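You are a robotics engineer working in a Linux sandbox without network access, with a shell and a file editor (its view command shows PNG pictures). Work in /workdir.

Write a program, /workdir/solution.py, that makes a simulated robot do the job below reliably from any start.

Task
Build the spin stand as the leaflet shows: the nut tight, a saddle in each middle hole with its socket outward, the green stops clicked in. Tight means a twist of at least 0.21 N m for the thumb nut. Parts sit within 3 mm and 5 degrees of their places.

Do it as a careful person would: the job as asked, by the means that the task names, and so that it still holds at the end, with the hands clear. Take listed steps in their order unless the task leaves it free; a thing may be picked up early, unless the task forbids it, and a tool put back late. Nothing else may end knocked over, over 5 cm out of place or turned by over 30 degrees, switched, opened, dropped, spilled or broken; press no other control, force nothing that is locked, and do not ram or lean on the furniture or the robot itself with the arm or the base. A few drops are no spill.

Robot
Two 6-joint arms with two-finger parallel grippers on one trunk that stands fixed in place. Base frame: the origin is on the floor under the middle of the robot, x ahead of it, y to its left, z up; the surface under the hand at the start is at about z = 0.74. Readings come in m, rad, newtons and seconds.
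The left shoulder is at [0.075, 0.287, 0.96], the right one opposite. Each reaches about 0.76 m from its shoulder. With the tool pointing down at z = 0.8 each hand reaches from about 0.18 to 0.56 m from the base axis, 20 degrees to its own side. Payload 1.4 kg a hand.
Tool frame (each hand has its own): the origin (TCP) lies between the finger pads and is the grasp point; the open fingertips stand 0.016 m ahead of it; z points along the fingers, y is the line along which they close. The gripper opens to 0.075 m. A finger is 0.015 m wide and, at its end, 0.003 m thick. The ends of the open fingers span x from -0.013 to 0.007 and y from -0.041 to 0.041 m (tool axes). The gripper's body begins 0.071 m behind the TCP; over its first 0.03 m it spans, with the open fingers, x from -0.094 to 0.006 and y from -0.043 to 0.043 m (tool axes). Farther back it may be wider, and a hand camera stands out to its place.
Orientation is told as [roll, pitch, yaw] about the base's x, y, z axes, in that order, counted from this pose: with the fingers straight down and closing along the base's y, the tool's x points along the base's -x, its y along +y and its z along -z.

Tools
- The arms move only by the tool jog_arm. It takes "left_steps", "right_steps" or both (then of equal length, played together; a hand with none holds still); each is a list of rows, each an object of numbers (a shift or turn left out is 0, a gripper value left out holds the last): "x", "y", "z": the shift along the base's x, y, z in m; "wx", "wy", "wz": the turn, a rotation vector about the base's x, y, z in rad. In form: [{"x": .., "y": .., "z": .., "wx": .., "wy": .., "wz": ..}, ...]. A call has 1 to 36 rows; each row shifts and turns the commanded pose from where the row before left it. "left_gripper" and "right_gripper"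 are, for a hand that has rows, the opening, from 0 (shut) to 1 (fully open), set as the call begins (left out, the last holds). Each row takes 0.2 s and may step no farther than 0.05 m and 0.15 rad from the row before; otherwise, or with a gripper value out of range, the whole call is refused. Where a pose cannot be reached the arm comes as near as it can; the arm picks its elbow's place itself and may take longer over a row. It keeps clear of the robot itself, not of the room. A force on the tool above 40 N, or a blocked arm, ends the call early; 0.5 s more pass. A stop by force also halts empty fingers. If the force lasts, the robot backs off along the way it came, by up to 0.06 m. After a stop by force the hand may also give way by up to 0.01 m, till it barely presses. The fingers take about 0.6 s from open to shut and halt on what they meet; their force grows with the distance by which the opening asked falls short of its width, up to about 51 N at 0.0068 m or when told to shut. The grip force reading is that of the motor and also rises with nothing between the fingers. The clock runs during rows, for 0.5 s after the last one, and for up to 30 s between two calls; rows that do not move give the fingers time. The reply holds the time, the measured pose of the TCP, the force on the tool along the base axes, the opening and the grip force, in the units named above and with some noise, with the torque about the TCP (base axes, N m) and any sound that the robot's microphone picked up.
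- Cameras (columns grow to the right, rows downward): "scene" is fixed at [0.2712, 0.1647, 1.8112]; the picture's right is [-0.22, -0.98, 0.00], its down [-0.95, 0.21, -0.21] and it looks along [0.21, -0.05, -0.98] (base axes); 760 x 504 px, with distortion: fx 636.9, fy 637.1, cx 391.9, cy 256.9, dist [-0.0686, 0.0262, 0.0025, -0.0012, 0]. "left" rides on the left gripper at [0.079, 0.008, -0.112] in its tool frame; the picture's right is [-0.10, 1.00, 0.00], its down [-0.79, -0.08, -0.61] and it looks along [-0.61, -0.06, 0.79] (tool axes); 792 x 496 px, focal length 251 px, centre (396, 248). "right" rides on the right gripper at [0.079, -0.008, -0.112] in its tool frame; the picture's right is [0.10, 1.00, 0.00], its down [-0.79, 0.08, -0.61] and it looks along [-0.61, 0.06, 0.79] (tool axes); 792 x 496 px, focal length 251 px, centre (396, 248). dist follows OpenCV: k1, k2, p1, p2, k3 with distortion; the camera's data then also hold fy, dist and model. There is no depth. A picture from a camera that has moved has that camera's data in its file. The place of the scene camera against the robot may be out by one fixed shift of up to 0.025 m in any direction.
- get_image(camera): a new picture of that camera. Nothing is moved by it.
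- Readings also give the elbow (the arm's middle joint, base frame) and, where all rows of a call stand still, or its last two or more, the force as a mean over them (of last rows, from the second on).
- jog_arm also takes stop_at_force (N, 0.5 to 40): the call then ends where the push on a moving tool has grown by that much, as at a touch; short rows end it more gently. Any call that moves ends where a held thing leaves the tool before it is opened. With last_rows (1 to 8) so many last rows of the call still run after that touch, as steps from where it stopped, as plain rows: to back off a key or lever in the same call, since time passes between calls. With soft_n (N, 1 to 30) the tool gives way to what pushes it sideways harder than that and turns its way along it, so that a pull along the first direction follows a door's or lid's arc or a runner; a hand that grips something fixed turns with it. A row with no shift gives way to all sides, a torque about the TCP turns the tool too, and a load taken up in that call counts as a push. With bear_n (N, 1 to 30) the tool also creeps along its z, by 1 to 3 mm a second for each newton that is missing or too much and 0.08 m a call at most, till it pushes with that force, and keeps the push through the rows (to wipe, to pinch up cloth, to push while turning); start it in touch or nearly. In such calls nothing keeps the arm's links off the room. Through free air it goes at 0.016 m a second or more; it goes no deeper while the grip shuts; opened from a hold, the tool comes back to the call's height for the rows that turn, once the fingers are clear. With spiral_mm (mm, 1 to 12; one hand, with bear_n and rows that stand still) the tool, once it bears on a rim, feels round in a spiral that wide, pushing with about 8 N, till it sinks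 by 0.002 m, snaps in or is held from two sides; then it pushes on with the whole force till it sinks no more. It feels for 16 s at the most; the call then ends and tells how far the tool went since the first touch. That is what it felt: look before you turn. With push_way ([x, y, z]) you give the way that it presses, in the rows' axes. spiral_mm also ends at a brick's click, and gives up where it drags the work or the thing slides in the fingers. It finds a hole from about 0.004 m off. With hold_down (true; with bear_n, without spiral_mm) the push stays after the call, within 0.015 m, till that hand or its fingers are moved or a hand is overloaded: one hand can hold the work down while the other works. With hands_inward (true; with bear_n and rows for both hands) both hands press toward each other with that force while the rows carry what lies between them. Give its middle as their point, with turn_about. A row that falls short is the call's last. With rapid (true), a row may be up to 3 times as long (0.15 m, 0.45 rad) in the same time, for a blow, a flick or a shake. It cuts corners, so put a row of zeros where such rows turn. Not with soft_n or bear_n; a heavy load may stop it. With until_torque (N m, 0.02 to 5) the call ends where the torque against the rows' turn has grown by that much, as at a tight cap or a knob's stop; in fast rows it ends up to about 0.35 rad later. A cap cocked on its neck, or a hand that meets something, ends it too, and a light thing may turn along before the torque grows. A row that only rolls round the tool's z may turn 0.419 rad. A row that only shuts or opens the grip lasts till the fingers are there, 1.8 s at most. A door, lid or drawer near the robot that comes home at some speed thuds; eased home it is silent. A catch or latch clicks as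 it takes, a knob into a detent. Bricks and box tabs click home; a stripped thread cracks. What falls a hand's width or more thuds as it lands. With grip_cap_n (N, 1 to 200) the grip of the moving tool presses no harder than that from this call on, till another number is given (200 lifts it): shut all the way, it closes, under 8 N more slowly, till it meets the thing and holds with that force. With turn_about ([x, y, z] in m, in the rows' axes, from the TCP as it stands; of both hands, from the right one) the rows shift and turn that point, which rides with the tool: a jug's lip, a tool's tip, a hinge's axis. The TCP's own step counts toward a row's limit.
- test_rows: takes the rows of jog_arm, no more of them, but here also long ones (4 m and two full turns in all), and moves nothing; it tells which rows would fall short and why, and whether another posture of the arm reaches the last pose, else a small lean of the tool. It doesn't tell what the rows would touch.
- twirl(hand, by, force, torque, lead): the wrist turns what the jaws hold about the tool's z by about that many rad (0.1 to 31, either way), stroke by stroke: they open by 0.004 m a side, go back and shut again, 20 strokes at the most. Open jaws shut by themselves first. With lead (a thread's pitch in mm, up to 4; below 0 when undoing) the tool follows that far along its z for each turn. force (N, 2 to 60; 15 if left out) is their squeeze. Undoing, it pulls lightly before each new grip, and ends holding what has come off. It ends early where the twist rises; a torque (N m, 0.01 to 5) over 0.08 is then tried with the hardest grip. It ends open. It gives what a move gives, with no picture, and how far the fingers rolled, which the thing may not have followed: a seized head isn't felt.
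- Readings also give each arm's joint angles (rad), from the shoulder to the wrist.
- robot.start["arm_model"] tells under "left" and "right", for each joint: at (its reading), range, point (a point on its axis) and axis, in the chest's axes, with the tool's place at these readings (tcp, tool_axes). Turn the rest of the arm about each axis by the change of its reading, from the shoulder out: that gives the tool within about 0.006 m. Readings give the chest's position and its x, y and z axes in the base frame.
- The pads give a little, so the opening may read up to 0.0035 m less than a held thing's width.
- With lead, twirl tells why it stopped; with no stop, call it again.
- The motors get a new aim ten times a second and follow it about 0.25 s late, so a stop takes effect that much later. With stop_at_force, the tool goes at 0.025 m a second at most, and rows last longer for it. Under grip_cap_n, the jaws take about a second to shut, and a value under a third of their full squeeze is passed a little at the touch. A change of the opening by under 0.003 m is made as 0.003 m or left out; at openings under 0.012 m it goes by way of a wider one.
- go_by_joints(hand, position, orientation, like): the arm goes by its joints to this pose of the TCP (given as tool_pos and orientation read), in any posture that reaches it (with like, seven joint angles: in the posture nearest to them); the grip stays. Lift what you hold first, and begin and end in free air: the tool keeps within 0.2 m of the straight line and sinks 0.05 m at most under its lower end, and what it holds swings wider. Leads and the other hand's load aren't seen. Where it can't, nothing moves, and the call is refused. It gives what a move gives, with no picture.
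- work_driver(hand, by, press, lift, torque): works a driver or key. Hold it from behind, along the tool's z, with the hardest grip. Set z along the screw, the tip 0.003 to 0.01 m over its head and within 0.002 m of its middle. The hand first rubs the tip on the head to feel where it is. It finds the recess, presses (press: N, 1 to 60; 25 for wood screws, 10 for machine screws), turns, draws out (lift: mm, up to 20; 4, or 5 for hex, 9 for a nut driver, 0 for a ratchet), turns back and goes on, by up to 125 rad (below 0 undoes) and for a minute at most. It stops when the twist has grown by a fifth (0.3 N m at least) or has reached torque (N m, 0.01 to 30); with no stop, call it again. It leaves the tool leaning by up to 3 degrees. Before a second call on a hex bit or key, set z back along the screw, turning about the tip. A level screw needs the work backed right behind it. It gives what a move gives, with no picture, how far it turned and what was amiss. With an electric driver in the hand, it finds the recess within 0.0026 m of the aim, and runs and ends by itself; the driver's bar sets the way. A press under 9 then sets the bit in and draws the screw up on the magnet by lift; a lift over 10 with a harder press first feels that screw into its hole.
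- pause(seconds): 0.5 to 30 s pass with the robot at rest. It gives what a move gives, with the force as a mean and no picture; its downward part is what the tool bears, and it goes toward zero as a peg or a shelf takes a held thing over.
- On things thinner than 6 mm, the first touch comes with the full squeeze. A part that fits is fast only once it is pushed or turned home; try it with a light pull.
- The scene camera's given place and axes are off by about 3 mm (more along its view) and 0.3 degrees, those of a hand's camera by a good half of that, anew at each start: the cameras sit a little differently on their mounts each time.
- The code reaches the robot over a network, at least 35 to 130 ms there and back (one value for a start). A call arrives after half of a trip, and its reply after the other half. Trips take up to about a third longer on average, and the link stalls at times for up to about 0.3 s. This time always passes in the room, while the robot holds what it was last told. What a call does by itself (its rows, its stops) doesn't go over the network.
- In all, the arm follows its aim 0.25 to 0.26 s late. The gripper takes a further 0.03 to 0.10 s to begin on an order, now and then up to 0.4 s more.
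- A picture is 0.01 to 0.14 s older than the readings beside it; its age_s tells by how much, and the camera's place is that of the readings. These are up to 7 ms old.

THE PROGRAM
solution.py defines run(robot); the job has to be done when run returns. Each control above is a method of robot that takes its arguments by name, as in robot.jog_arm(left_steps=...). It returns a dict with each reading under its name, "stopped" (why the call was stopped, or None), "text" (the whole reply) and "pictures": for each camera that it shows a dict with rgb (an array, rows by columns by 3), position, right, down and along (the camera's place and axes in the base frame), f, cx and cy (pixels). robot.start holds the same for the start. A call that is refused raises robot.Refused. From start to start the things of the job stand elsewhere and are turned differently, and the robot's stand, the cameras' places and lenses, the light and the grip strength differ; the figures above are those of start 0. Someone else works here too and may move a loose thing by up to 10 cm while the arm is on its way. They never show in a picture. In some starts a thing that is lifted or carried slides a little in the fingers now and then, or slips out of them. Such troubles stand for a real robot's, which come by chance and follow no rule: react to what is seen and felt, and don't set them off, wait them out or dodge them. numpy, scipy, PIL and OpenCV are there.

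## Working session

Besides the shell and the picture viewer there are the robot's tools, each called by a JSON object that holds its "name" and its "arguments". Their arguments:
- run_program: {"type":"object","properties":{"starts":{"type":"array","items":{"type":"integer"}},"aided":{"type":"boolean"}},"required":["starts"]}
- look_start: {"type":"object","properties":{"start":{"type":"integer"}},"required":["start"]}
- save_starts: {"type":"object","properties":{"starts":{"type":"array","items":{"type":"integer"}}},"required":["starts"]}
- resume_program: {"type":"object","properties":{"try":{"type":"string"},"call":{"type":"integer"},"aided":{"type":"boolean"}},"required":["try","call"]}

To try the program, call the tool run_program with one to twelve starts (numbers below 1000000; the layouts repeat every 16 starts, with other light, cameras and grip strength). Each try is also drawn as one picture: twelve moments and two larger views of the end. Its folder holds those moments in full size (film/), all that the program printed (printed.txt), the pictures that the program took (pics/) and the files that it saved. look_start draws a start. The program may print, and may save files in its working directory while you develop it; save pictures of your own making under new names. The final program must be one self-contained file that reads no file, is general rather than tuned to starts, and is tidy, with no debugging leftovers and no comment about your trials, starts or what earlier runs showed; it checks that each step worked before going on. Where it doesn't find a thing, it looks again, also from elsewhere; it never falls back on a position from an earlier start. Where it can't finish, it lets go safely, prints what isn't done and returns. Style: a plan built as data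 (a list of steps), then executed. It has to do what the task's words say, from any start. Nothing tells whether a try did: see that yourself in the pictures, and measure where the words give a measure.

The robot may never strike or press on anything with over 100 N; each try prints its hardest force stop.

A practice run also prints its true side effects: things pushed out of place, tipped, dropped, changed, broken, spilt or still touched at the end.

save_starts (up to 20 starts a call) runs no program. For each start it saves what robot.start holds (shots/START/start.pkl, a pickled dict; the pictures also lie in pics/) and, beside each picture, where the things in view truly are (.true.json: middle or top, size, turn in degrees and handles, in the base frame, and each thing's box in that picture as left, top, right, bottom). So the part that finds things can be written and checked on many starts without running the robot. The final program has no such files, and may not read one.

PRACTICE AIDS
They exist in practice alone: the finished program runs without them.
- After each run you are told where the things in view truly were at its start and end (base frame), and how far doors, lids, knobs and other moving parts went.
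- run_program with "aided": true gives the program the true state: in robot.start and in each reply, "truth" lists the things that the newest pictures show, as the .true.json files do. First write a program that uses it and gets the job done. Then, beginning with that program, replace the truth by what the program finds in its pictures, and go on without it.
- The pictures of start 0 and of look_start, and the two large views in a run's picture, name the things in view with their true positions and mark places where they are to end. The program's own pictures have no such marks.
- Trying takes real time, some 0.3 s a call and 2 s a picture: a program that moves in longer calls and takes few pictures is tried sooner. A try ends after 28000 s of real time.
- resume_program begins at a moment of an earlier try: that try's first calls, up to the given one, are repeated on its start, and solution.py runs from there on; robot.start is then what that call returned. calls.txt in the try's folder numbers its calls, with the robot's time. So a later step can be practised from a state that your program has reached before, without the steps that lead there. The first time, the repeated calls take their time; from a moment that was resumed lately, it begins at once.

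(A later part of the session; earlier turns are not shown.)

```bash
cd /workdir; cat src/h_hand.py src/j_eyes.py
```

```text
# ---------------------------------------------------------------- one arm

ROW_KEYS = ("x", "y", "z", "wx", "wy", "wz")
FULL_OPENING = 0.075
RUN_UP = np.array([0.006, 0.01, 0.01, 0.025, 0.025, 0.025])
STIFFNESS = np.array([200, 200, 200, 10, 10, 10])
SLOW = 0.1


def paced(side, path, speed):
    """Joint aims, one for each row, along a path of joint angles, starting and ending gently."""
    path = np.asarray(path)
    fine = np.concatenate([np.linspace(a, b, 10, endpoint=False) for a, b in zip(path, path[1:])] + [path[-1:]])
    poses = forward(side, fine)
    steps = step_between(poses[:-1], poses[1:])
    effort = np.max([length(steps[:, :3]) / 0.045, length(steps[:, 3:]) / 0.135,
                     np.abs(np.diff(fine, axis=0)).max(-1) / 0.16], 0) / speed
    way = np.r_[0, np.cumsum(effort + 1e-9)]
    for count in itertools.count(1):
        rates = np.minimum(np.minimum(np.arange(1, count + 1), np.arange(count, 0, -1)) / 3, 1)
        if rates.sum() >= way[-1]:
            marks = np.cumsum(rates) / rates.sum() * way[-1]
            return np.stack([np.interp(marks, way, column) for column in fine.T], -1)


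class Hand:
    """An arm with its gripper and camera. Poses are true ones, in the frame of the map.

    aim is where the joints should come to rest, on average, if nothing is in the tool's way.
    """

    def __init__(self, robot, side):
        self.robot, self.side, self.outward = robot, side, 1 if side == "left" else -1
        self.read(robot.start)
        self.errors = ArmErrors(side, inverse(read_tool(robot.start, side)) @ View(robot.start["pictures"][side]).told)
        self.aim = self.joints
        self.load = self.held = self.width = None
        self.heard = ""
        self.parked = self.busy = False

    def read(self, reply):
        self.reply = reply
        self.joints = solve_joints(self.side, read_tool(reply, self.side))
        self.opening = reply[self.side + "_opening"]
        self.force = np.array(reply.get(self.side + "_mean force", reply[self.side + "_force"]))
        self.twist = reply[self.side + "_torque"][2]

    @property
    def tool(self):
        return self.errors.tool(self.joints)

    @property
    def aimed(self):
        return self.errors.tool(self.aim)

    @property
    def lost_load(self):
        return self.load is not None and self.opening < self.width - 8 * MM

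    def joints_for(self, tool):
        return within_range(self.side, self.errors.joints(tool))

    def play(self, aims, opening=None, **stops):
        """Sends joint aims as rows. Tells whether they ended early, as the stops allow."""
        grip = {} if opening is None else {self.side + "_gripper": float(np.clip(opening / FULL_OPENING, 0, 1))}
        poses = forward(self.side, np.vstack([self.aim, aims]))
        rows = [dict(zip(ROW_KEYS, map(float, step))) for step in step_between(poses[:-1], poses[1:])]
        self.parked = False
        for first in range(0, len(rows), 36):
            self.read(self.robot.jog_arm(**{self.side + "_steps": rows[first:first + 36]}, **grip, **stops))
            self.heard += self.reply.get("heard") or ""
            if self.reply["stopped"] or "out of reach" in self.reply["text"]:
                self.aim = self.joints
                if stops and self.reply["stopped"]:
                    return True
                raise Trouble(f"the {self.side} arm fell short: {self.reply['stopped'] or 'out of reach'}")
        self.aim = np.array(aims[-1])
        if self.lost_load:
            raise Trouble(f"the {self.load.kind.name} slipped out of the fingers")
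        return False

    def set_opening(self, opening):
        self.play([self.aim], opening)

    def follow(self, path, speed, opening=None):
        self.play(paced(self.side, [self.aim, *path], speed), opening)

    def glide_to(self, tool, speed=SLOW):
        """Moves the aim along a straight line."""
        step = step_between(self.aimed, tool)
        count = int(length(step[:3]) / (10 * MM)) + 1
        self.follow(self.joints_for(nudged(self.aimed, np.outer(np.arange(1, count + 1) / count, step))), speed)

    def rise(self, height):
        self.glide_to(shifted(self.aimed, height * Z), 3 * SLOW)

    def sink_to(self, tool):
        """Comes down onto a pose after a short run-up, so that friction always acts alike."""
        goal = self.joints_for(tool)
        rise = self.joints_for(shifted(tool, 10 * MM * Z)) - goal
        start = within_range(self.side, goal + np.where(rise < -0.002, -1, 1) * np.maximum(np.abs(rise), RUN_UP))
        self.play(np.vstack([paced(self.side, [self.aim, start], 3 * SLOW), start, paced(self.side, [start, goal], SLOW)]))

    def press(self, tool, force):
        """Pushes down at a pose. The soft joints are aimed past it by as much as the force will bend them."""
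        joints = self.joints_for(tool)
        joints = joints - force * jacobian(self.side, joints)[2] / STIFFNESS
        joints = np.clip(joints, JOINT_RANGE[:, 0] + 0.03, JOINT_RANGE[:, 1] - 0.03)
        self.play(np.vstack([paced(self.side, [self.aim, joints], 2 * SLOW), joints]))

    def feel_down(self):
        """Lets a held thing that bears on a rim find its hole, and pushes it on lightly."""
        self.play([self.aim] * 2, bear_n=4, spiral_mm=5, push_way=[0, 0, -1])
        self.aim = self.joints

    def learn_aim(self, share):
        """Takes in where the joints have come to rest in free air."""
        self.aim = self.aim + share * (self.joints - self.aim)

    def picture(self):
        """A new view, in which the hand's own gripper is masked."""
        view = View(self.robot.get_image(camera=self.side)["pictures"][self.side], self.side)
        self.joints = self.errors.joints_of(view)
        view.gripper = gripper_shape(self.opening)
        tool = view.told @ inverse(self.errors.eye)
        for solid in view.gripper.solids:
            corners = np.clip(view.pixels(carry(tool, solid.corners)), -3000, 3000).astype(np.int32)
            cv2.fillConvexPoly(view.hidden, cv2.convexHull(corners), 1)
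        view.hidden = cv2.dilate(view.hidden, np.ones((5, 5), np.uint8))
        return view

    def find_eye(self, views):
        """Finds how the camera truly sits on the gripper, from the fingers in its views."""
        steps = []
        for view in views:
            own = view.unmasked()
            own.pose = self.errors.told_eye
            fit = fit_shape([own], view.gripper, np.eye(4), spread(2 * MM, 0.002))
            steps.append(step_between(np.eye(4), fit.frame))
        self.errors.eye = inverse(nudged(np.eye(4), np.median(steps, 0))) @ self.errors.told_eye


# ---------------------------------------------------------------- looking and moving about

# Place, yaw, lean and roll of the left hand; the right one's are mirrored.
PARK = ((0.2, 0.5, 0.98), 0.6, 0.0, 0.0)
LOOKOUTS = (((0.37, 0.10, 0.91), -0.3, 0.0, 0.0), ((0.37, 0.36, 0.91), 0.3, 0.0, 0.15),
            ((0.55, 0.38, 0.90), 0.1, 0.4, -0.2), ((0.56, 0.16, 0.90), 0.2, 0.45, 0.1),
            ((0.47, 0.01, 0.91), -0.9, 0.35, 0.0))
LOOKOUT_SHIFTS = ((0, 0, 0), (-0.05, 0.05, 0), (0.02, -0.05, 0.01), (-0.09, -0.02, 0), (0, 0.09, 0.02))
GOOD_FIT = 0.3


def station(hand, place, yaw, lean, roll):
    return pose(np.multiply(place, (1, hand.outward, 1)), tool_axes(yaw * hand.outward, lean, roll * hand.outward))


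def held_doubt(hand, tool, shift, spin):
    """The covariance of a held thing that may have slid between the pads and turned about them."""
    lever = carry(tool, PAD) - carry(tool, hand.held[:3, 3])
    return spread((shift, 0.3 * MM, shift), (0.02, spin, 0.02), lever, tool[:3, :3])


class Observer:
    """Moves the hands through free air, and keeps the world's model true to their pictures."""

    def __init__(self, robot):
        self.robot = robot
        self.hands = [Hand(robot, side) for side in ("left", "right")]
        self.world, self.map, self.scene_pose = World(self.hands), None, None
        self.surveys = 0

    def go(self, hand, tool, opening):
        for other in self.hands:
            if other is not hand and not other.busy:
                self.park(other)
        hand.follow(self.world.route(hand, tool, opening), 0.6 if hand.load else 1.0, None if hand.load else opening)
        hand.learn_aim(1.0)

    def park(self, hand):
        if not hand.parked:
            hand.follow(self.world.route(hand, station(hand, *PARK), hand.opening), 1.0)
            hand.parked = True

    def look(self, hand):
        view = hand.picture()
        self.map.place(view, hand.errors)
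        view.tool = view.pose @ inverse(hand.errors.eye)
        return view

    def tour(self, hand, shift):
        """Views from a hand's lookouts, after which it parks."""
        views = []
        for (place, *angles), opening in zip(LOOKOUTS, itertools.cycle((FULL_OPENING, 0.035))):
            self.go(hand, station(hand, place + shift, *angles), opening)
            views.append(self.look(hand))
        self.park(hand)
        return views

    def survey(self):
        """Looks over the table, from elsewhere each time, and finds the things that aren't known or have moved."""
        for hand in self.hands:
            self.park(hand)
        views = [View(self.robot.get_image(camera="scene")["pictures"]["scene"])]
        shift = LOOKOUT_SHIFTS[self.surveys % len(LOOKOUT_SHIFTS)] + 0.04 * Z * bool(self.world.all(HUB, True))
        first, self.surveys = not self.world.things, self.surveys + 1
        if first:
            self.map = SpeckleMap(views[0])
        else:
            self.map.prepare(views[0])
            views[0].pose = self.scene_pose
        for hand in self.hands:
            own = self.tour(hand, shift)
            if first:
                hand.find_eye(own)
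            views += [view for view in own if view.hits]
        if first:
            self.set_up(views)
        else:
            self.review(views)
        for kind in PARTS:
            self.add_things(views, kind)

    def set_up(self, views):
        """Maps the table and finds what stands fixed on it."""
        self.map.refine(views, {hand.side: hand.errors for hand in self.hands})
        self.scene_pose = views[0].pose
        self.world.table = Solid(np.vstack([self.map.spots - Z, self.map.spots + Z]))
        self.add_things(views, BASE)
        if not self.world.things:
            raise Trouble("the base is not in sight")
        self.world.things.append(Thing(JIG, find_jig(views, self.world.all(BASE)[0].frame).frame))
        self.add_things(views, LEAFLET)

    def add_things(self, views, kind):
        missing = kind.count - len(self.world.all(kind))
        if missing:
            self.world.things += [Thing(kind, fit.frame) for fit in search(views, kind, missing, self.world.shapes())]

    def fit_mounted(self, views, thing, others, spin=0.05, turn=0.0):
        frame = self.world.spin(turn) @ thing.frame
        return fit_shape(best_views(views, thing.kind.shape, frame), thing.kind.shape, frame,
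                         spread((MM, MM, 2 * MM), (0.02, 0.02, spin * (len(thing.kind.yaws) > 1 or thing.kind is HUB))), others)

    def review(self, views):
        """Finds how the rotor is turned, and forgets the things that aren't where they were."""
        world = self.world
        guides = world.all(SILVER_ARM, True) or world.all(HUB, True)
        if guides:
            def trial(angle):
                fit = self.fit_mounted(views, guides[0], world.shapes(guides[0], turn=angle), 0.15, angle)
                angle = wrap(yaw_of(fit.frame) - yaw_of(guides[0].frame))
                riders = [self.fit_mounted(views, thing, world.shapes(thing, turn=angle), turn=angle).quality
                          for thing in world.all(SADDLE, True) + world.all(PEG, True) if fit.quality > GOOD_FIT]
                return 3 * fit.quality + sum(riders) - 0.05 * abs(angle), angle

            world.turn_rotor(max(map(trial, steps_of(20, 360)))[1])
        for thing in [thing for thing in world.things if thing.kind in PARTS and not thing.mounted]:
            fit = fit_lying(best_views(views, thing.kind.shape, thing.frame), thing.kind, thing.frame, world.shapes(thing),
                            2 * MM, 0.06, 1.2)
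            if fit.quality > GOOD_FIT:
                thing.frame = fit.frame
            elif fit.points >= 12:
                world.things.remove(thing)
        for saddle in world.all(SADDLE, True):
            fit = self.fit_mounted(views, saddle, world.shapes(saddle))
            if fit.quality < GOOD_FIT or length(fit.frame[:3, 3] - saddle.place) > 4 * MM:
                world.things.remove(saddle)

    def in_front(self, hand, view, *without):
        """All that may hide a thing in a hand's view, apart from that hand's gripper."""
        load = [(hand.load.kind.shape, view.tool @ hand.held)] if hand.load and hand.load not in without else []
        return self.world.obstacles(hand, *without) + load

    def refit_lying(self, hand, view, thing):
        """Updates a loose thing from a view. One that isn't near its place is forgotten."""
        fit = fit_lying([view], thing.kind, thing.frame, self.in_front(hand, view, thing), 2 * MM, 0.06, 1.08)
        if fit.quality > GOOD_FIT:
            thing.frame = fit.frame
        elif fit.points >= 12:
            self.world.things.remove(thing)
            raise Trouble(f"the {thing.kind.name} is not where it was")
        return thing.frame

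    def fit_held(self, hand, view, shift, spin):
        others = self.in_front(hand, view, hand.load) + [(view.gripper, view.tool)]
        return fit_shape([view.unmasked()], hand.load.kind.shape, view.tool @ hand.held,
                         held_doubt(hand, view.tool, shift, spin), others)

    def refit_held(self, hand, view):
        """Where the load is in a view. If it has slid in the fingers, its grip is updated."""
        wide = self.fit_held(hand, view, 4 * MM, 0.15)
        close = self.fit_held(hand, view, 0.6 * MM, 0.015)
        if wide.quality > 1.25 * close.quality:
            close, hand.held = wide, inverse(view.tool) @ wide.frame
        return close.frame

    def refit_carrier(self, hand, view, carrier):
        """Where the base or a part of the rotor is in a view. The rotor's turn is updated."""
        others, lever = self.in_front(hand, view, carrier), self.world.axis + 0.08 * Z - carrier.place
        if carrier.kind is BASE:
            return fit_shape([view], BASE.shape, carrier.frame, spread((MM, MM, 0.2 * MM), 0.001), others).frame
        for spin in (0.15, 0.02):
            fit = fit_shape([view], carrier.kind.shape, carrier.frame,
                            spread((0.5 * MM, 0.5 * MM, 0.3 * MM), (0.004, 0.004, spin), lever), others)
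            self.world.turn_rotor(wrap(yaw_of(fit.frame) - yaw_of(carrier.frame)))
        return fit.frame

    def align(self, hand, find_goal, point, samples):
        """Brings the aim onto the tool pose that find_goal tells from a view, and gives that pose.

        The arm jitters, so it comes down some times. point is what has to be exact, in the tool's frame.
        """
        for count in range(1, samples + 5):
            view = self.look(hand)
            goal = hand.tool @ inverse(view.tool) @ find_goal(view)
            miss = step_between(hand.aimed @ pose(point), goal @ pose(point))
            if length(miss[:2]) > 40 * MM or length(miss[3:]) > 0.5:
                raise Trouble(f"the {hand.side} hand's goal is not as planned")
            if count > samples and length(miss[:2]) < 1.2 * MM / samples and length(miss[3:]) < 0.02:
                break
            hand.sink_to(shifted(goal, (count == 1) * 3 * MM * Z))
            hand.learn_aim(max(1 / count, 0.3))
        return goal
```

```bash
cd /workdir; cat src/i_planning.py
```

```text
# ---------------------------------------------------------------- ways to take a thing

@dataclass
class Pinches:
    """Where the pads may hold a kind: rows of point (3), closing axis (3), width and cost.

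    give is how much higher they still hold it; rolls are slants at which it comes round in them.
    Pinches that cost ROUGH or more serve only to put the thing down elsewhere.
    """
    rows: list
    give: float
    rolls: tuple = (0,)


ROUGH = 5


def all_round(height, width, degrees=10, cost=0):
    return [(0, 0, height, np.cos(angle), np.sin(angle), 0, width, cost) for angle in steps_of(degrees, 180)]


ARM_PINCHES = Pinches([(x * end, 0, 7.5, 0, 1, 0, 22, cost) for end in (-1, 1) for x, cost in (
    (38, 0), (50, 0.4), (22, ROUGH), (70, ROUGH + 2))], 6.5, (0, -7, 7, -14, 14, -20, 20, -26, 26))
PINCHES = {
    RING: Pinches(all_round(4.5, 36), 3.5), CAGE: Pinches(all_round(5, 36), 2.5), DISC: Pinches(all_round(4.2, 40), 3.5),
    HUB: Pinches(all_round(49, 55.6), 3), NUT: Pinches(all_round(9, 31), 4),
    SILVER_ARM: ARM_PINCHES, BLACK_ARM: ARM_PINCHES,
    SADDLE: Pinches([(0, 0, 11, 0, 1, 0, 31.8, 0), (0, 0, 16, 1, 0, 0, 43.7, 1.5)], 5, (0, -8, 8)),
    PEG: Pinches(all_round(20, 15.8, 12) + all_round(13, 15.8, 12, ROUGH + 2) + all_round(26, 15.8, 12, ROUGH + 2)
                 + [(0, 0, 14.6, 0, 0, 1, 29.3, ROUGH)], 3.5),
}
TURNING_PINCHES = Pinches([(x * end, 0, 7.5, 0, 1, 0, 22, cost) for end in (-1, 1) for x, cost in (
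    (138, 0), (100, 0.2), (55, 0.4))], 3)


class Grips:
    """Tool poses that take a thing as it lies, and how it would then lie in the tool's frame."""

    def __init__(self, thing, pinches, rough):
        rows = np.array([row for row in pinches.rows if rough or row[7] < ROUGH], float)
        rows = rows[np.abs(rows[:, 3:6] @ thing.frame[2, :3]) < 0.62]
        skews = (0, -12, 12, -24, 24, -35, 35) if rough else (0,)
        row, sign, lean, roll, skew = (values.ravel() for values in np.meshgrid(
            np.arange(len(rows)), (-1, 1), np.arange(-40, 53, 4) * DEG, np.array(pinches.rolls) * DEG, np.array(skews) * DEG))
        points, axes = carry(thing.frame, rows[row, :3] * MM), sign[:, None] * rows[row, 3:6] @ thing.frame[:3, :3].T
        yaw, slant = np.arctan2(-axes[:, 0], axes[:, 1]), np.arcsin(axes[:, 2])
        self.tools, square = (pose(points - turned @ PAD, turned) for turned in (
            tool_axes(yaw + skew, lean, slant + roll), tool_axes(yaw, lean, slant)))
        self.held = inverse(square) @ thing.frame
        self.width = rows[row, 6] * MM
        self.give = pinches.give * MM - self.width / 2 * np.abs(np.sin(roll))
        self.cost = (rows[row, 7] + ((lean - 8 * DEG) / (40 * DEG)) ** 2 + (slant / (20 * DEG)) ** 2
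                     + (roll / (18 * DEG)) ** 2 + (skew / (15 * DEG)) ** 2)


# ---------------------------------------------------------------- planning among the things

TRUNK = Shape([box(None, (-100, 125), (-400, 400), (400, 970))])
COLUMN = np.array([8, 20, 40, 70, 100, 130]) * MM
SPARE = 0.7 * MM
DIRECT = 6.0
SCREWING_HEIGHT = 120.5 * MM
SCREWING_OPENING = 48 * MM
TURNS = tuple(np.array([0, -30, 30, -60, 60, -90, 90, -120, 120, -150, 150, 180]) * DEG)


@dataclass
class Move:
    """A way to take a thing and to set it down, after turning the rotor by turn.

    spots are poses on the table with their costs, if the thing is only to be laid elsewhere.
    """
    hand: Hand
    thing: Thing
    tool: np.ndarray = None
    opening: float = None
    width: float = None
    held: np.ndarray = None
    turn: float = 0.0
    cost: float = 0.0
    spots: tuple = None


def posture_cost(hand, tools):
    room = joint_room(hand.errors.joints(tools))
    return np.where(room > 0.04, (np.maximum(0.3 - room, 0) / 0.2) ** 2, np.inf)


def seat_cost(hand, tools, seats):
    """The cost of setting a thing down: best with the camera well above it, and the fingers steep."""
    sight = unit((tools @ hand.errors.eye)[..., :3, 3] - seats[..., :3, 3])
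    return (posture_cost(hand, tools) + (np.arccos(np.clip(sight[..., 2], -1, 1)) / (55 * DEG)) ** 4
            + (np.arccos(np.clip(-tools[..., 2, 2], -1, 1)) / (60 * DEG)) ** 4)


def distances(points, obstacles):
    """How far points are from the table and the obstacles."""
    result = points[..., 2] - TABLE
    for shape, frame in obstacles:
        result = np.minimum(result, shape.distance(frame, points))
    return result


def gripper_clearance(tools, opening, obstacles):
    middles, radii = gripper_balls(opening)
    return (distances(carry(tools, middles), obstacles) - radii).min(-1)


def outer_balls(count=36):
    """The indices of some of the gripper's balls that lie far apart, the fingertips first."""
    middles = gripper_balls(0.04)[0]
    chosen = list(np.flatnonzero((middles[:, 2] > 13 * MM) & (np.abs(middles[:, 1]) > 0.021) & (np.abs(middles[:, 0] - MM) > 4 * MM)))
    while len(chosen) < count:
        chosen.append(length(middles[:, None] - middles[chosen]).min(-1).argmax())
    return chosen


OUTER_BALLS = outer_balls()


def may_clear(tools, openings, obstacles, most):
    """A quick first check of many tool poses: whether rising by most might set them free."""
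    middles, radii = gripper_balls(openings, OUTER_BALLS)
    return (distances(carry(tools, middles), obstacles) - radii).min(-1, initial=1) + most > SPARE


def rise_to_clear(tool, opening, obstacles, most):
    """How far a tool pose has to rise to be free, with a free way up from it; None if it can't."""
    middles, radii = gripper_balls(opening)
    points = carry(tool, middles)
    room = distances(points, obstacles) - radii
    if room.min() + most < SPARE:
        return None
    rises, near = np.arange(0, max(most, 0) + 1e-6, 0.5 * MM), room < most + SPARE
    free = (distances(points[near] + np.outer(rises, Z)[:, None], obstacles) - radii[near] >= SPARE).all(-1)
    if not free.any():
        return None
    rise = rises[free.argmax()]
    column = shifted(tool, np.outer(rise + COLUMN, Z))
    return rise if gripper_clearance(column, opening, obstacles).min() > 0.5 * SPARE else None


def arm_shapes(hand, joints, opening):
    """The gripper and the links of an arm, as the other one's obstacles."""
    places = link_frames(hand.side, joints + hand.errors.values[5:])[0]
    cube = np.array(list(itertools.product((-0.035, 0.035), repeat=3)))
    links = [Solid((places[first:first + 2, None] + cube).reshape(-1, 3)) for first in (1, 2, 3)]
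    return [(gripper_bulk(opening), hand.errors.tool(joints)), (Shape(links), np.eye(4))]


def arm_clearance(hand, joints, opening, obstacles):
    """The clearance of the gripper, its load and the forearm for rows of joint angles."""
    middles, radii = gripper_balls(opening)
    if hand.load:
        edges = hand.load.kind.shape.edges
        load = carry(hand.held, edges[::len(edges) // 100 + 1, 0])
        middles, radii = np.vstack([middles, load]), np.r_[radii, np.zeros(len(load))]
    places = link_frames(hand.side, joints + hand.errors.values[5:])[0]
    forearm = np.linspace(places[:, 2], places[:, 3], 6, axis=1)
    points = np.concatenate([carry(hand.errors.tool(joints), middles), forearm], 1)
    return np.minimum((distances(points, obstacles) - np.r_[radii, np.full(6, 0.04)]).min(-1), joint_room(joints) + 0.02)


def reaches_above(hand, tool, height):
    return joint_room(hand.errors.joints(shifted(tool, height * Z))) > 0.02


class World:
    """The things on the table, and plans for moving among them."""

    def __init__(self, hands):
        self.hands, self.things, self.table = hands, [], None

    def all(self, kind, mounted=None):
        return [thing for thing in self.things if thing.kind is kind and mounted in (None, thing.mounted)]

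    @property
    def axis(self):
        return self.all(BASE)[0].place

    @property
    def rotor(self):
        return [thing for thing in self.things if thing.mounted]

    def spin(self, angle):
        """The motion of the rotor as it turns by an angle."""
        return flat_pose(self.axis, angle) @ pose(-self.axis)

    def turn_rotor(self, angle):
        for thing in self.rotor:
            thing.frame = self.spin(angle) @ thing.frame

    def free_seats(self, seat):
        """The carriers, with the poses on them, that no part has taken yet."""
        carriers = [thing for thing in self.things if thing.kind in seat.carriers and (thing.mounted or thing.kind is BASE)]
        return [(carrier, local) for carrier in carriers for local in seat.poses
                if all(length(thing.place - carry(carrier.frame, local[:3, 3])) > 8.5 * MM for thing in self.all(seat.kind, True))]

    def seat_frames(self, seat):
        return np.array([carrier.frame @ local for carrier, local in self.free_seats(seat)])

    def foreseen(self, seat):
        """The world as it will be when the saddles' or the stops' turn has come."""
        world = copy.copy(self)
        world.things = [thing for thing in self.things if thing.kind in (BASE, JIG, LEAFLET, PEG, seat.kind)]
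        for earlier in (HUB_SEAT, SILVER_SEAT, BLACK_SEAT, NUT_SEAT) + (SADDLE_SEAT,) * 4 * (seat is PEG_SEAT):
            world.things.append(Thing(earlier.kind, world.seat_frames(earlier)[0], mounted=True))
        return world

    def shapes(self, *without, turn=0.0):
        """Shape and frame of all that stands on the table."""
        spin = self.spin(turn) if turn else np.eye(4)
        return [(thing.kind.shape, spin @ thing.frame if thing.mounted else thing.frame) for thing in self.things
                if thing not in without and all(thing is not hand.load for hand in self.hands)]

    def obstacles(self, hand, *without, turn=0.0):
        others = [shape for other in self.hands if other is not hand and other.busy
                  for shape in arm_shapes(other, other.joints, other.opening)]
        return self.shapes(*without, turn=turn) + others + [(TRUNK, np.eye(4))]

    def route(self, hand, tool, opening):
        """Joint angles that lead to a pose: straight up, across as low as is safe, and straight down.

        The way across stays over the height of the loose parts, since they may have been moved.
        """
        tallest = 80 if self.all(HUB, False) and hand.load not in self.all(HUB) else 20
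        layer = Shape([box(None, (190, 900), (-720, 720), (0, tallest))]), pose(TABLE * Z)
        obstacles, start, best = self.obstacles(hand), hand.aimed, (0, None)
        for extra in (0, 0.02, 0.045, 0.07, 0.1, 0.13, 0.17, 0.22):
            level = min(start[2, 3], tool[2, 3]) + extra
            up, down = (hand.joints_for(shifted(end, np.outer(np.linspace(0, max(level - end[2, 3], 0), 5), Z)))
                        for end in (start, tool))
            across = np.linspace(up[-1], down[-1], int(np.abs(down[-1] - up[-1]).max() / 0.04) + 2)
            room = arm_clearance(hand, across, max(opening, hand.opening), obstacles).min()
            room = min(room, max(arm_clearance(hand, across, opening, [layer]).min() + 7 * MM, 8 * MM))
            if room > best[0]:
                best = room, np.vstack([up[1:], down[::-1]])
            if room > 12 * MM:
                break
        if best[1] is None:
            raise Trouble(f"no free way for the {hand.side} hand")
        return best[1]

    def take(self, hand, thing, grips, index, turn):
        """The grip of that index, opened and raised as far as it has to be; None if it isn't free."""
        obstacles = self.obstacles(hand, turn=turn)
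        for play in (12 * MM, 6 * MM, 22 * MM):
            opening = min(grips.width[index] + play, FULL_OPENING)
            rise = rise_to_clear(grips.tools[index], opening, obstacles, grips.give[index])
            if rise is not None:
                tool = shifted(grips.tools[index], rise * Z)
                held = shifted(grips.held[index], -rise * tool[2, :3])
                move = Move(hand, thing, tool, opening, grips.width[index], held, turn)
                return move if reaches_above(hand, tool, 0.03) else None
        return None

    def in_sight(self, hand, tools, thing, turn):
        """Whether the camera sees a loose thing past the rotor, from just over these tool poses."""
        part = np.linspace(0.3, 1, 12)[:, None]
        lines = thing.middle + part * ((tools @ hand.errors.eye)[:, None, :3, 3] + 15 * MM * Z - thing.middle)
        rotor = [(other.kind.shape, self.spin(turn) @ other.frame) for other in self.rotor]
        return (distances(lines, rotor) > 5 * MM + 15 * MM * (1 - part[:, 0])).all(-1)

    def gap(self, hand, thing, held, width, seat, travel, turn=0.0):
        """How far above its seat a held thing has to be let go; None if it can't be brought there."""
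        tool = seat @ inverse(held)
        if not reaches_above(hand, tool, travel + 10 * MM):
            return None
        obstacles = self.obstacles(hand, thing, turn=turn)
        gaps = [rise_to_clear(tool, opening, obstacles, 5 * MM) for opening in (width - 1 * MM, width + 7 * MM)]
        return None if None in gaps else max(gaps)

    def plan(self, thing, seats, travel, costs=0.0, rough=False):
        """The best move that takes a thing to one of the seats, which turn with the rotor unless rough."""
        grips, best = Grips(thing, PINCHES[thing.kind], rough), Move(None, thing, cost=np.inf)
        for hand in self.hands:
            prices = grips.cost + posture_cost(hand, grips.tools)
            usable = np.argsort(prices)[:np.isfinite(prices).sum()]
            still = self.obstacles(hand, thing, *self.rotor)
            usable = usable[may_clear(grips.tools[usable], grips.width[usable] + 6 * MM, still, grips.give[usable])][:600]
            for turn in self.turns(thing.kind):
                extra = 0.0 if turn == 0 else 1.5 + abs(turn) / 2
                obstacles, places = self.obstacles(hand, thing, turn=turn), seats if rough else self.spin(turn) @ seats
                chosen = usable[extra + prices[usable] + np.min(costs) < best.cost - 0.3]
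                chosen = chosen[self.in_sight(hand, grips.tools[chosen], thing, turn)]
                chosen = chosen[may_clear(grips.tools[chosen], grips.width[chosen] + 6 * MM, obstacles, grips.give[chosen])][:250]
                tools = places @ inverse(grips.held[chosen])[:, None]
                totals = extra + prices[chosen, None] + costs + seat_cost(hand, tools, places)
                order = np.argsort(totals, None)[:min(1500, (totals < best.cost).sum())]
                grip, seat = np.unravel_index(order, totals.shape)
                free = may_clear(tools[grip, seat], grips.width[chosen[grip]] + 7 * MM, obstacles, 5 * MM)
                moves, checks = {}, 0
                for row, column in zip(grip[free], seat[free]):
                    if row not in moves:
                        moves[row] = self.take(hand, thing, grips, chosen[row], turn)
                    move = moves[row]
                    if move and self.gap(hand, thing, move.held, move.width, places[column], travel, turn) is not None:
                        best, move.cost = move, totals[row, column]
                    checks += move is not None
                    if best is move or checks + len(moves) > 60:
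                        break
        return best

    def spots(self, thing, lying):
        """Poses on the bare table at which a thing would lie well clear of all others and of the rotor's sweep."""
        places = np.array([(x, y, TABLE) for x in np.arange(0.27, 0.62, 0.03) for y in np.arange(-0.48, 0.49, 0.03)])
        yaws = np.array(steps_of(20, 360) if len(thing.kind.yaws) > 1 else steps_of(60, 360))
        frames = (flat_pose(places[:, None], yaws) @ lying).reshape(-1, 4, 4)
        points = carry(frames, thing.kind.shape.inside(thing.kind.colour)[::3] / 0.65 - thing.kind.shape.middle * 0.54)
        sweep = 0.16 if thing.kind in (SADDLE, PEG) or self.all(SILVER_ARM, True) else 0.07
        room = np.min([shape.distance(frame, points) for shape, frame in self.shapes(thing)]
                      + [length(points[..., :2] - self.axis[:2]) - sweep, -self.table.distance(points) - 10 * MM], (0, 2))
        return frames[room > 20 * MM], (np.maximum(60 * MM - room, 0)[room > 20 * MM] / (30 * MM)) ** 2

    def good_spots(self, thing, seats):
        """Free spots with their costs: low where the thing can be taken well to one of the seats."""
        lying = thing.kind.poses[-1]
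        spots, costs = self.spots(thing, lying)
        grips = Grips(Thing(thing.kind, lying), PINCHES[thing.kind], False)
        places = np.concatenate([self.spin(turn) @ seats[::len(seats) // 40 + 1] for turn in TURNS[:5]])
        onward = np.full(len(spots), np.inf)
        for hand in self.hands:
            chosen = np.argsort(grips.cost)[:600:3]
            prices = grips.cost[chosen] + seat_cost(hand, places @ inverse(grips.held[chosen])[:, None], places).min(-1)
            for index in np.argsort(prices)[:40:4]:
                onward = np.minimum(onward, prices[index] + posture_cost(hand, spots @ inverse(grips.held[chosen[index]])))
        best = np.argsort(costs + 2 * onward)[:600:2]
        return spots[best], (costs + 2 * onward)[best]

    def turns(self, kind):
        """The turns of the rotor that may help with a kind of part."""
        return TURNS if self.all(SILVER_ARM, True) or (self.all(HUB, True) and not kind.round) else TURNS[:1]

    def plan_aside(self, thing, seats):
        """A move that lays a thing where it can be taken well to one of the seats."""
        spots, costs = self.good_spots(thing, seats)
        move = self.plan(thing, spots, 10 * MM, costs, rough=True)
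        move.spots = spots, costs
        return move

    def next_move(self, seat):
        """The best move toward filling a seat: straight there, or else by way of a better spot."""
        seats, things = self.seat_frames(seat), self.all(seat.kind, False)
        if not things:
            raise Trouble(f"no {seat.kind.name} in sight")
        best = min((self.plan(thing, seats, seat.travel) for thing in things), key=lambda move: move.cost)
        for thing in things:
            if best.cost > DIRECT + thing.detours:
                aside = self.plan_aside(thing, seats)
                if aside.hand and (best.hand is None or aside.cost < best.cost + ROUGH):
                    return aside
        if best.hand is None:
            raise Trouble(f"no way to bring the {seat.kind.name} to its place")
        return best

    def early_move(self, seat):
        """A move that lays a thing aside now, because the rotor would make that harder; None if none does."""
        later = self.foreseen(seat)
        seats = later.seat_frames(seat)
        for thing in self.all(seat.kind, False):
            if not thing.detours and length(thing.place - self.axis) < 0.24 and later.plan(thing, seats, seat.travel).cost > DIRECT:
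                move = self.plan_aside(thing, seats)
                if move.cost < later.plan_aside(thing, seats).cost - 1:
                    return move
        return None

    def choose_seat(self, hand, seats, travel, costs=0.0):
        """For a held thing: the index of the best seat that it can be brought to, and the gap there."""
        totals = costs + seat_cost(hand, seats @ inverse(hand.held), seats)
        for index in np.argsort(totals)[:min(300, np.isfinite(totals).sum())]:
            gap = self.gap(hand, hand.load, hand.held, hand.width, seats[index], travel)
            if gap is not None:
                return index, gap
        raise Trouble(f"the {hand.load.kind.name} can't be set down as it is held")

    def rotor_grips(self, hands, angle):
        """Grips on the rotor with which it can be turned by an angle, best first: those that leave its middle free."""
        arms = self.all(SILVER_ARM, True) + self.all(BLACK_ARM, True)
        spins = self.spin(np.linspace(0, angle, int(abs(angle) / 0.15) + 2))
        options = []
        for thing in arms or self.all(HUB, True):
            grips = Grips(thing, TURNING_PINCHES if arms else PINCHES[HUB], False)
            off_axis = length((carry(grips.tools, BODY_BALLS[:, :3] * MM) - self.axis)[..., :2]).min(-1)
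            for hand in hands:
                costs = grips.cost + posture_cost(hand, spins[:, None] @ grips.tools).max(0)
                costs += (np.maximum(0.17 - off_axis, 0) / 0.03) ** 2
                options += [(costs[index], hand, thing, grips, index) for index in np.flatnonzero(np.isfinite(costs))]
        for cost, hand, thing, grips, index in sorted(options, key=lambda option: option[0])[:200]:
            move = self.take(hand, thing, grips, index, 0.0)
            still = self.obstacles(hand, *self.rotor)
            if move and gripper_clearance(spins @ move.tool, move.opening, still).min() > 5 * MM \
                    and reaches_above(hand, spins[-1] @ move.tool, 0.03):
                move.cost = cost
                yield move

    def stroke(self, hand, lean, holder):
        """The longest clockwise arc of tool poses round the nut that keeps clear of the holding hand."""
        axes = tool_axes(np.arange(180, -180, -4) * DEG, lean)
        tools = pose(self.axis + SCREWING_HEIGHT * Z - axes @ PAD, axes)
        joints = hand.errors.joints(tools)
        free = (joint_room(joints) > 0.09) & reaches_above(hand, tools, 0.03)
        other = arm_shapes(holder.hand, holder.hand.errors.joints(holder.tool), holder.opening)
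        free[free] = arm_clearance(hand, joints[free], SCREWING_OPENING, other) > 12 * MM
        runs = [list(run) for usable, run in itertools.groupby(range(len(free)), free.__getitem__) if usable]
        return tools[max(runs, key=len, default=[])[:40]]

    def plan_screwing(self):
        """A grip that holds the rotor, the other hand, and its stroke round the nut."""
        options = []
        for hand, other in (self.hands, self.hands[::-1]):
            for holder in itertools.islice(self.rotor_grips([other], 0.0), 0, 24, 3):
                options += [(holder, hand, self.stroke(hand, lean * DEG, holder)) for lean in (18, 26)]
        return max(options, key=lambda option: len(option[2]) - 4 * option[0].cost)
```

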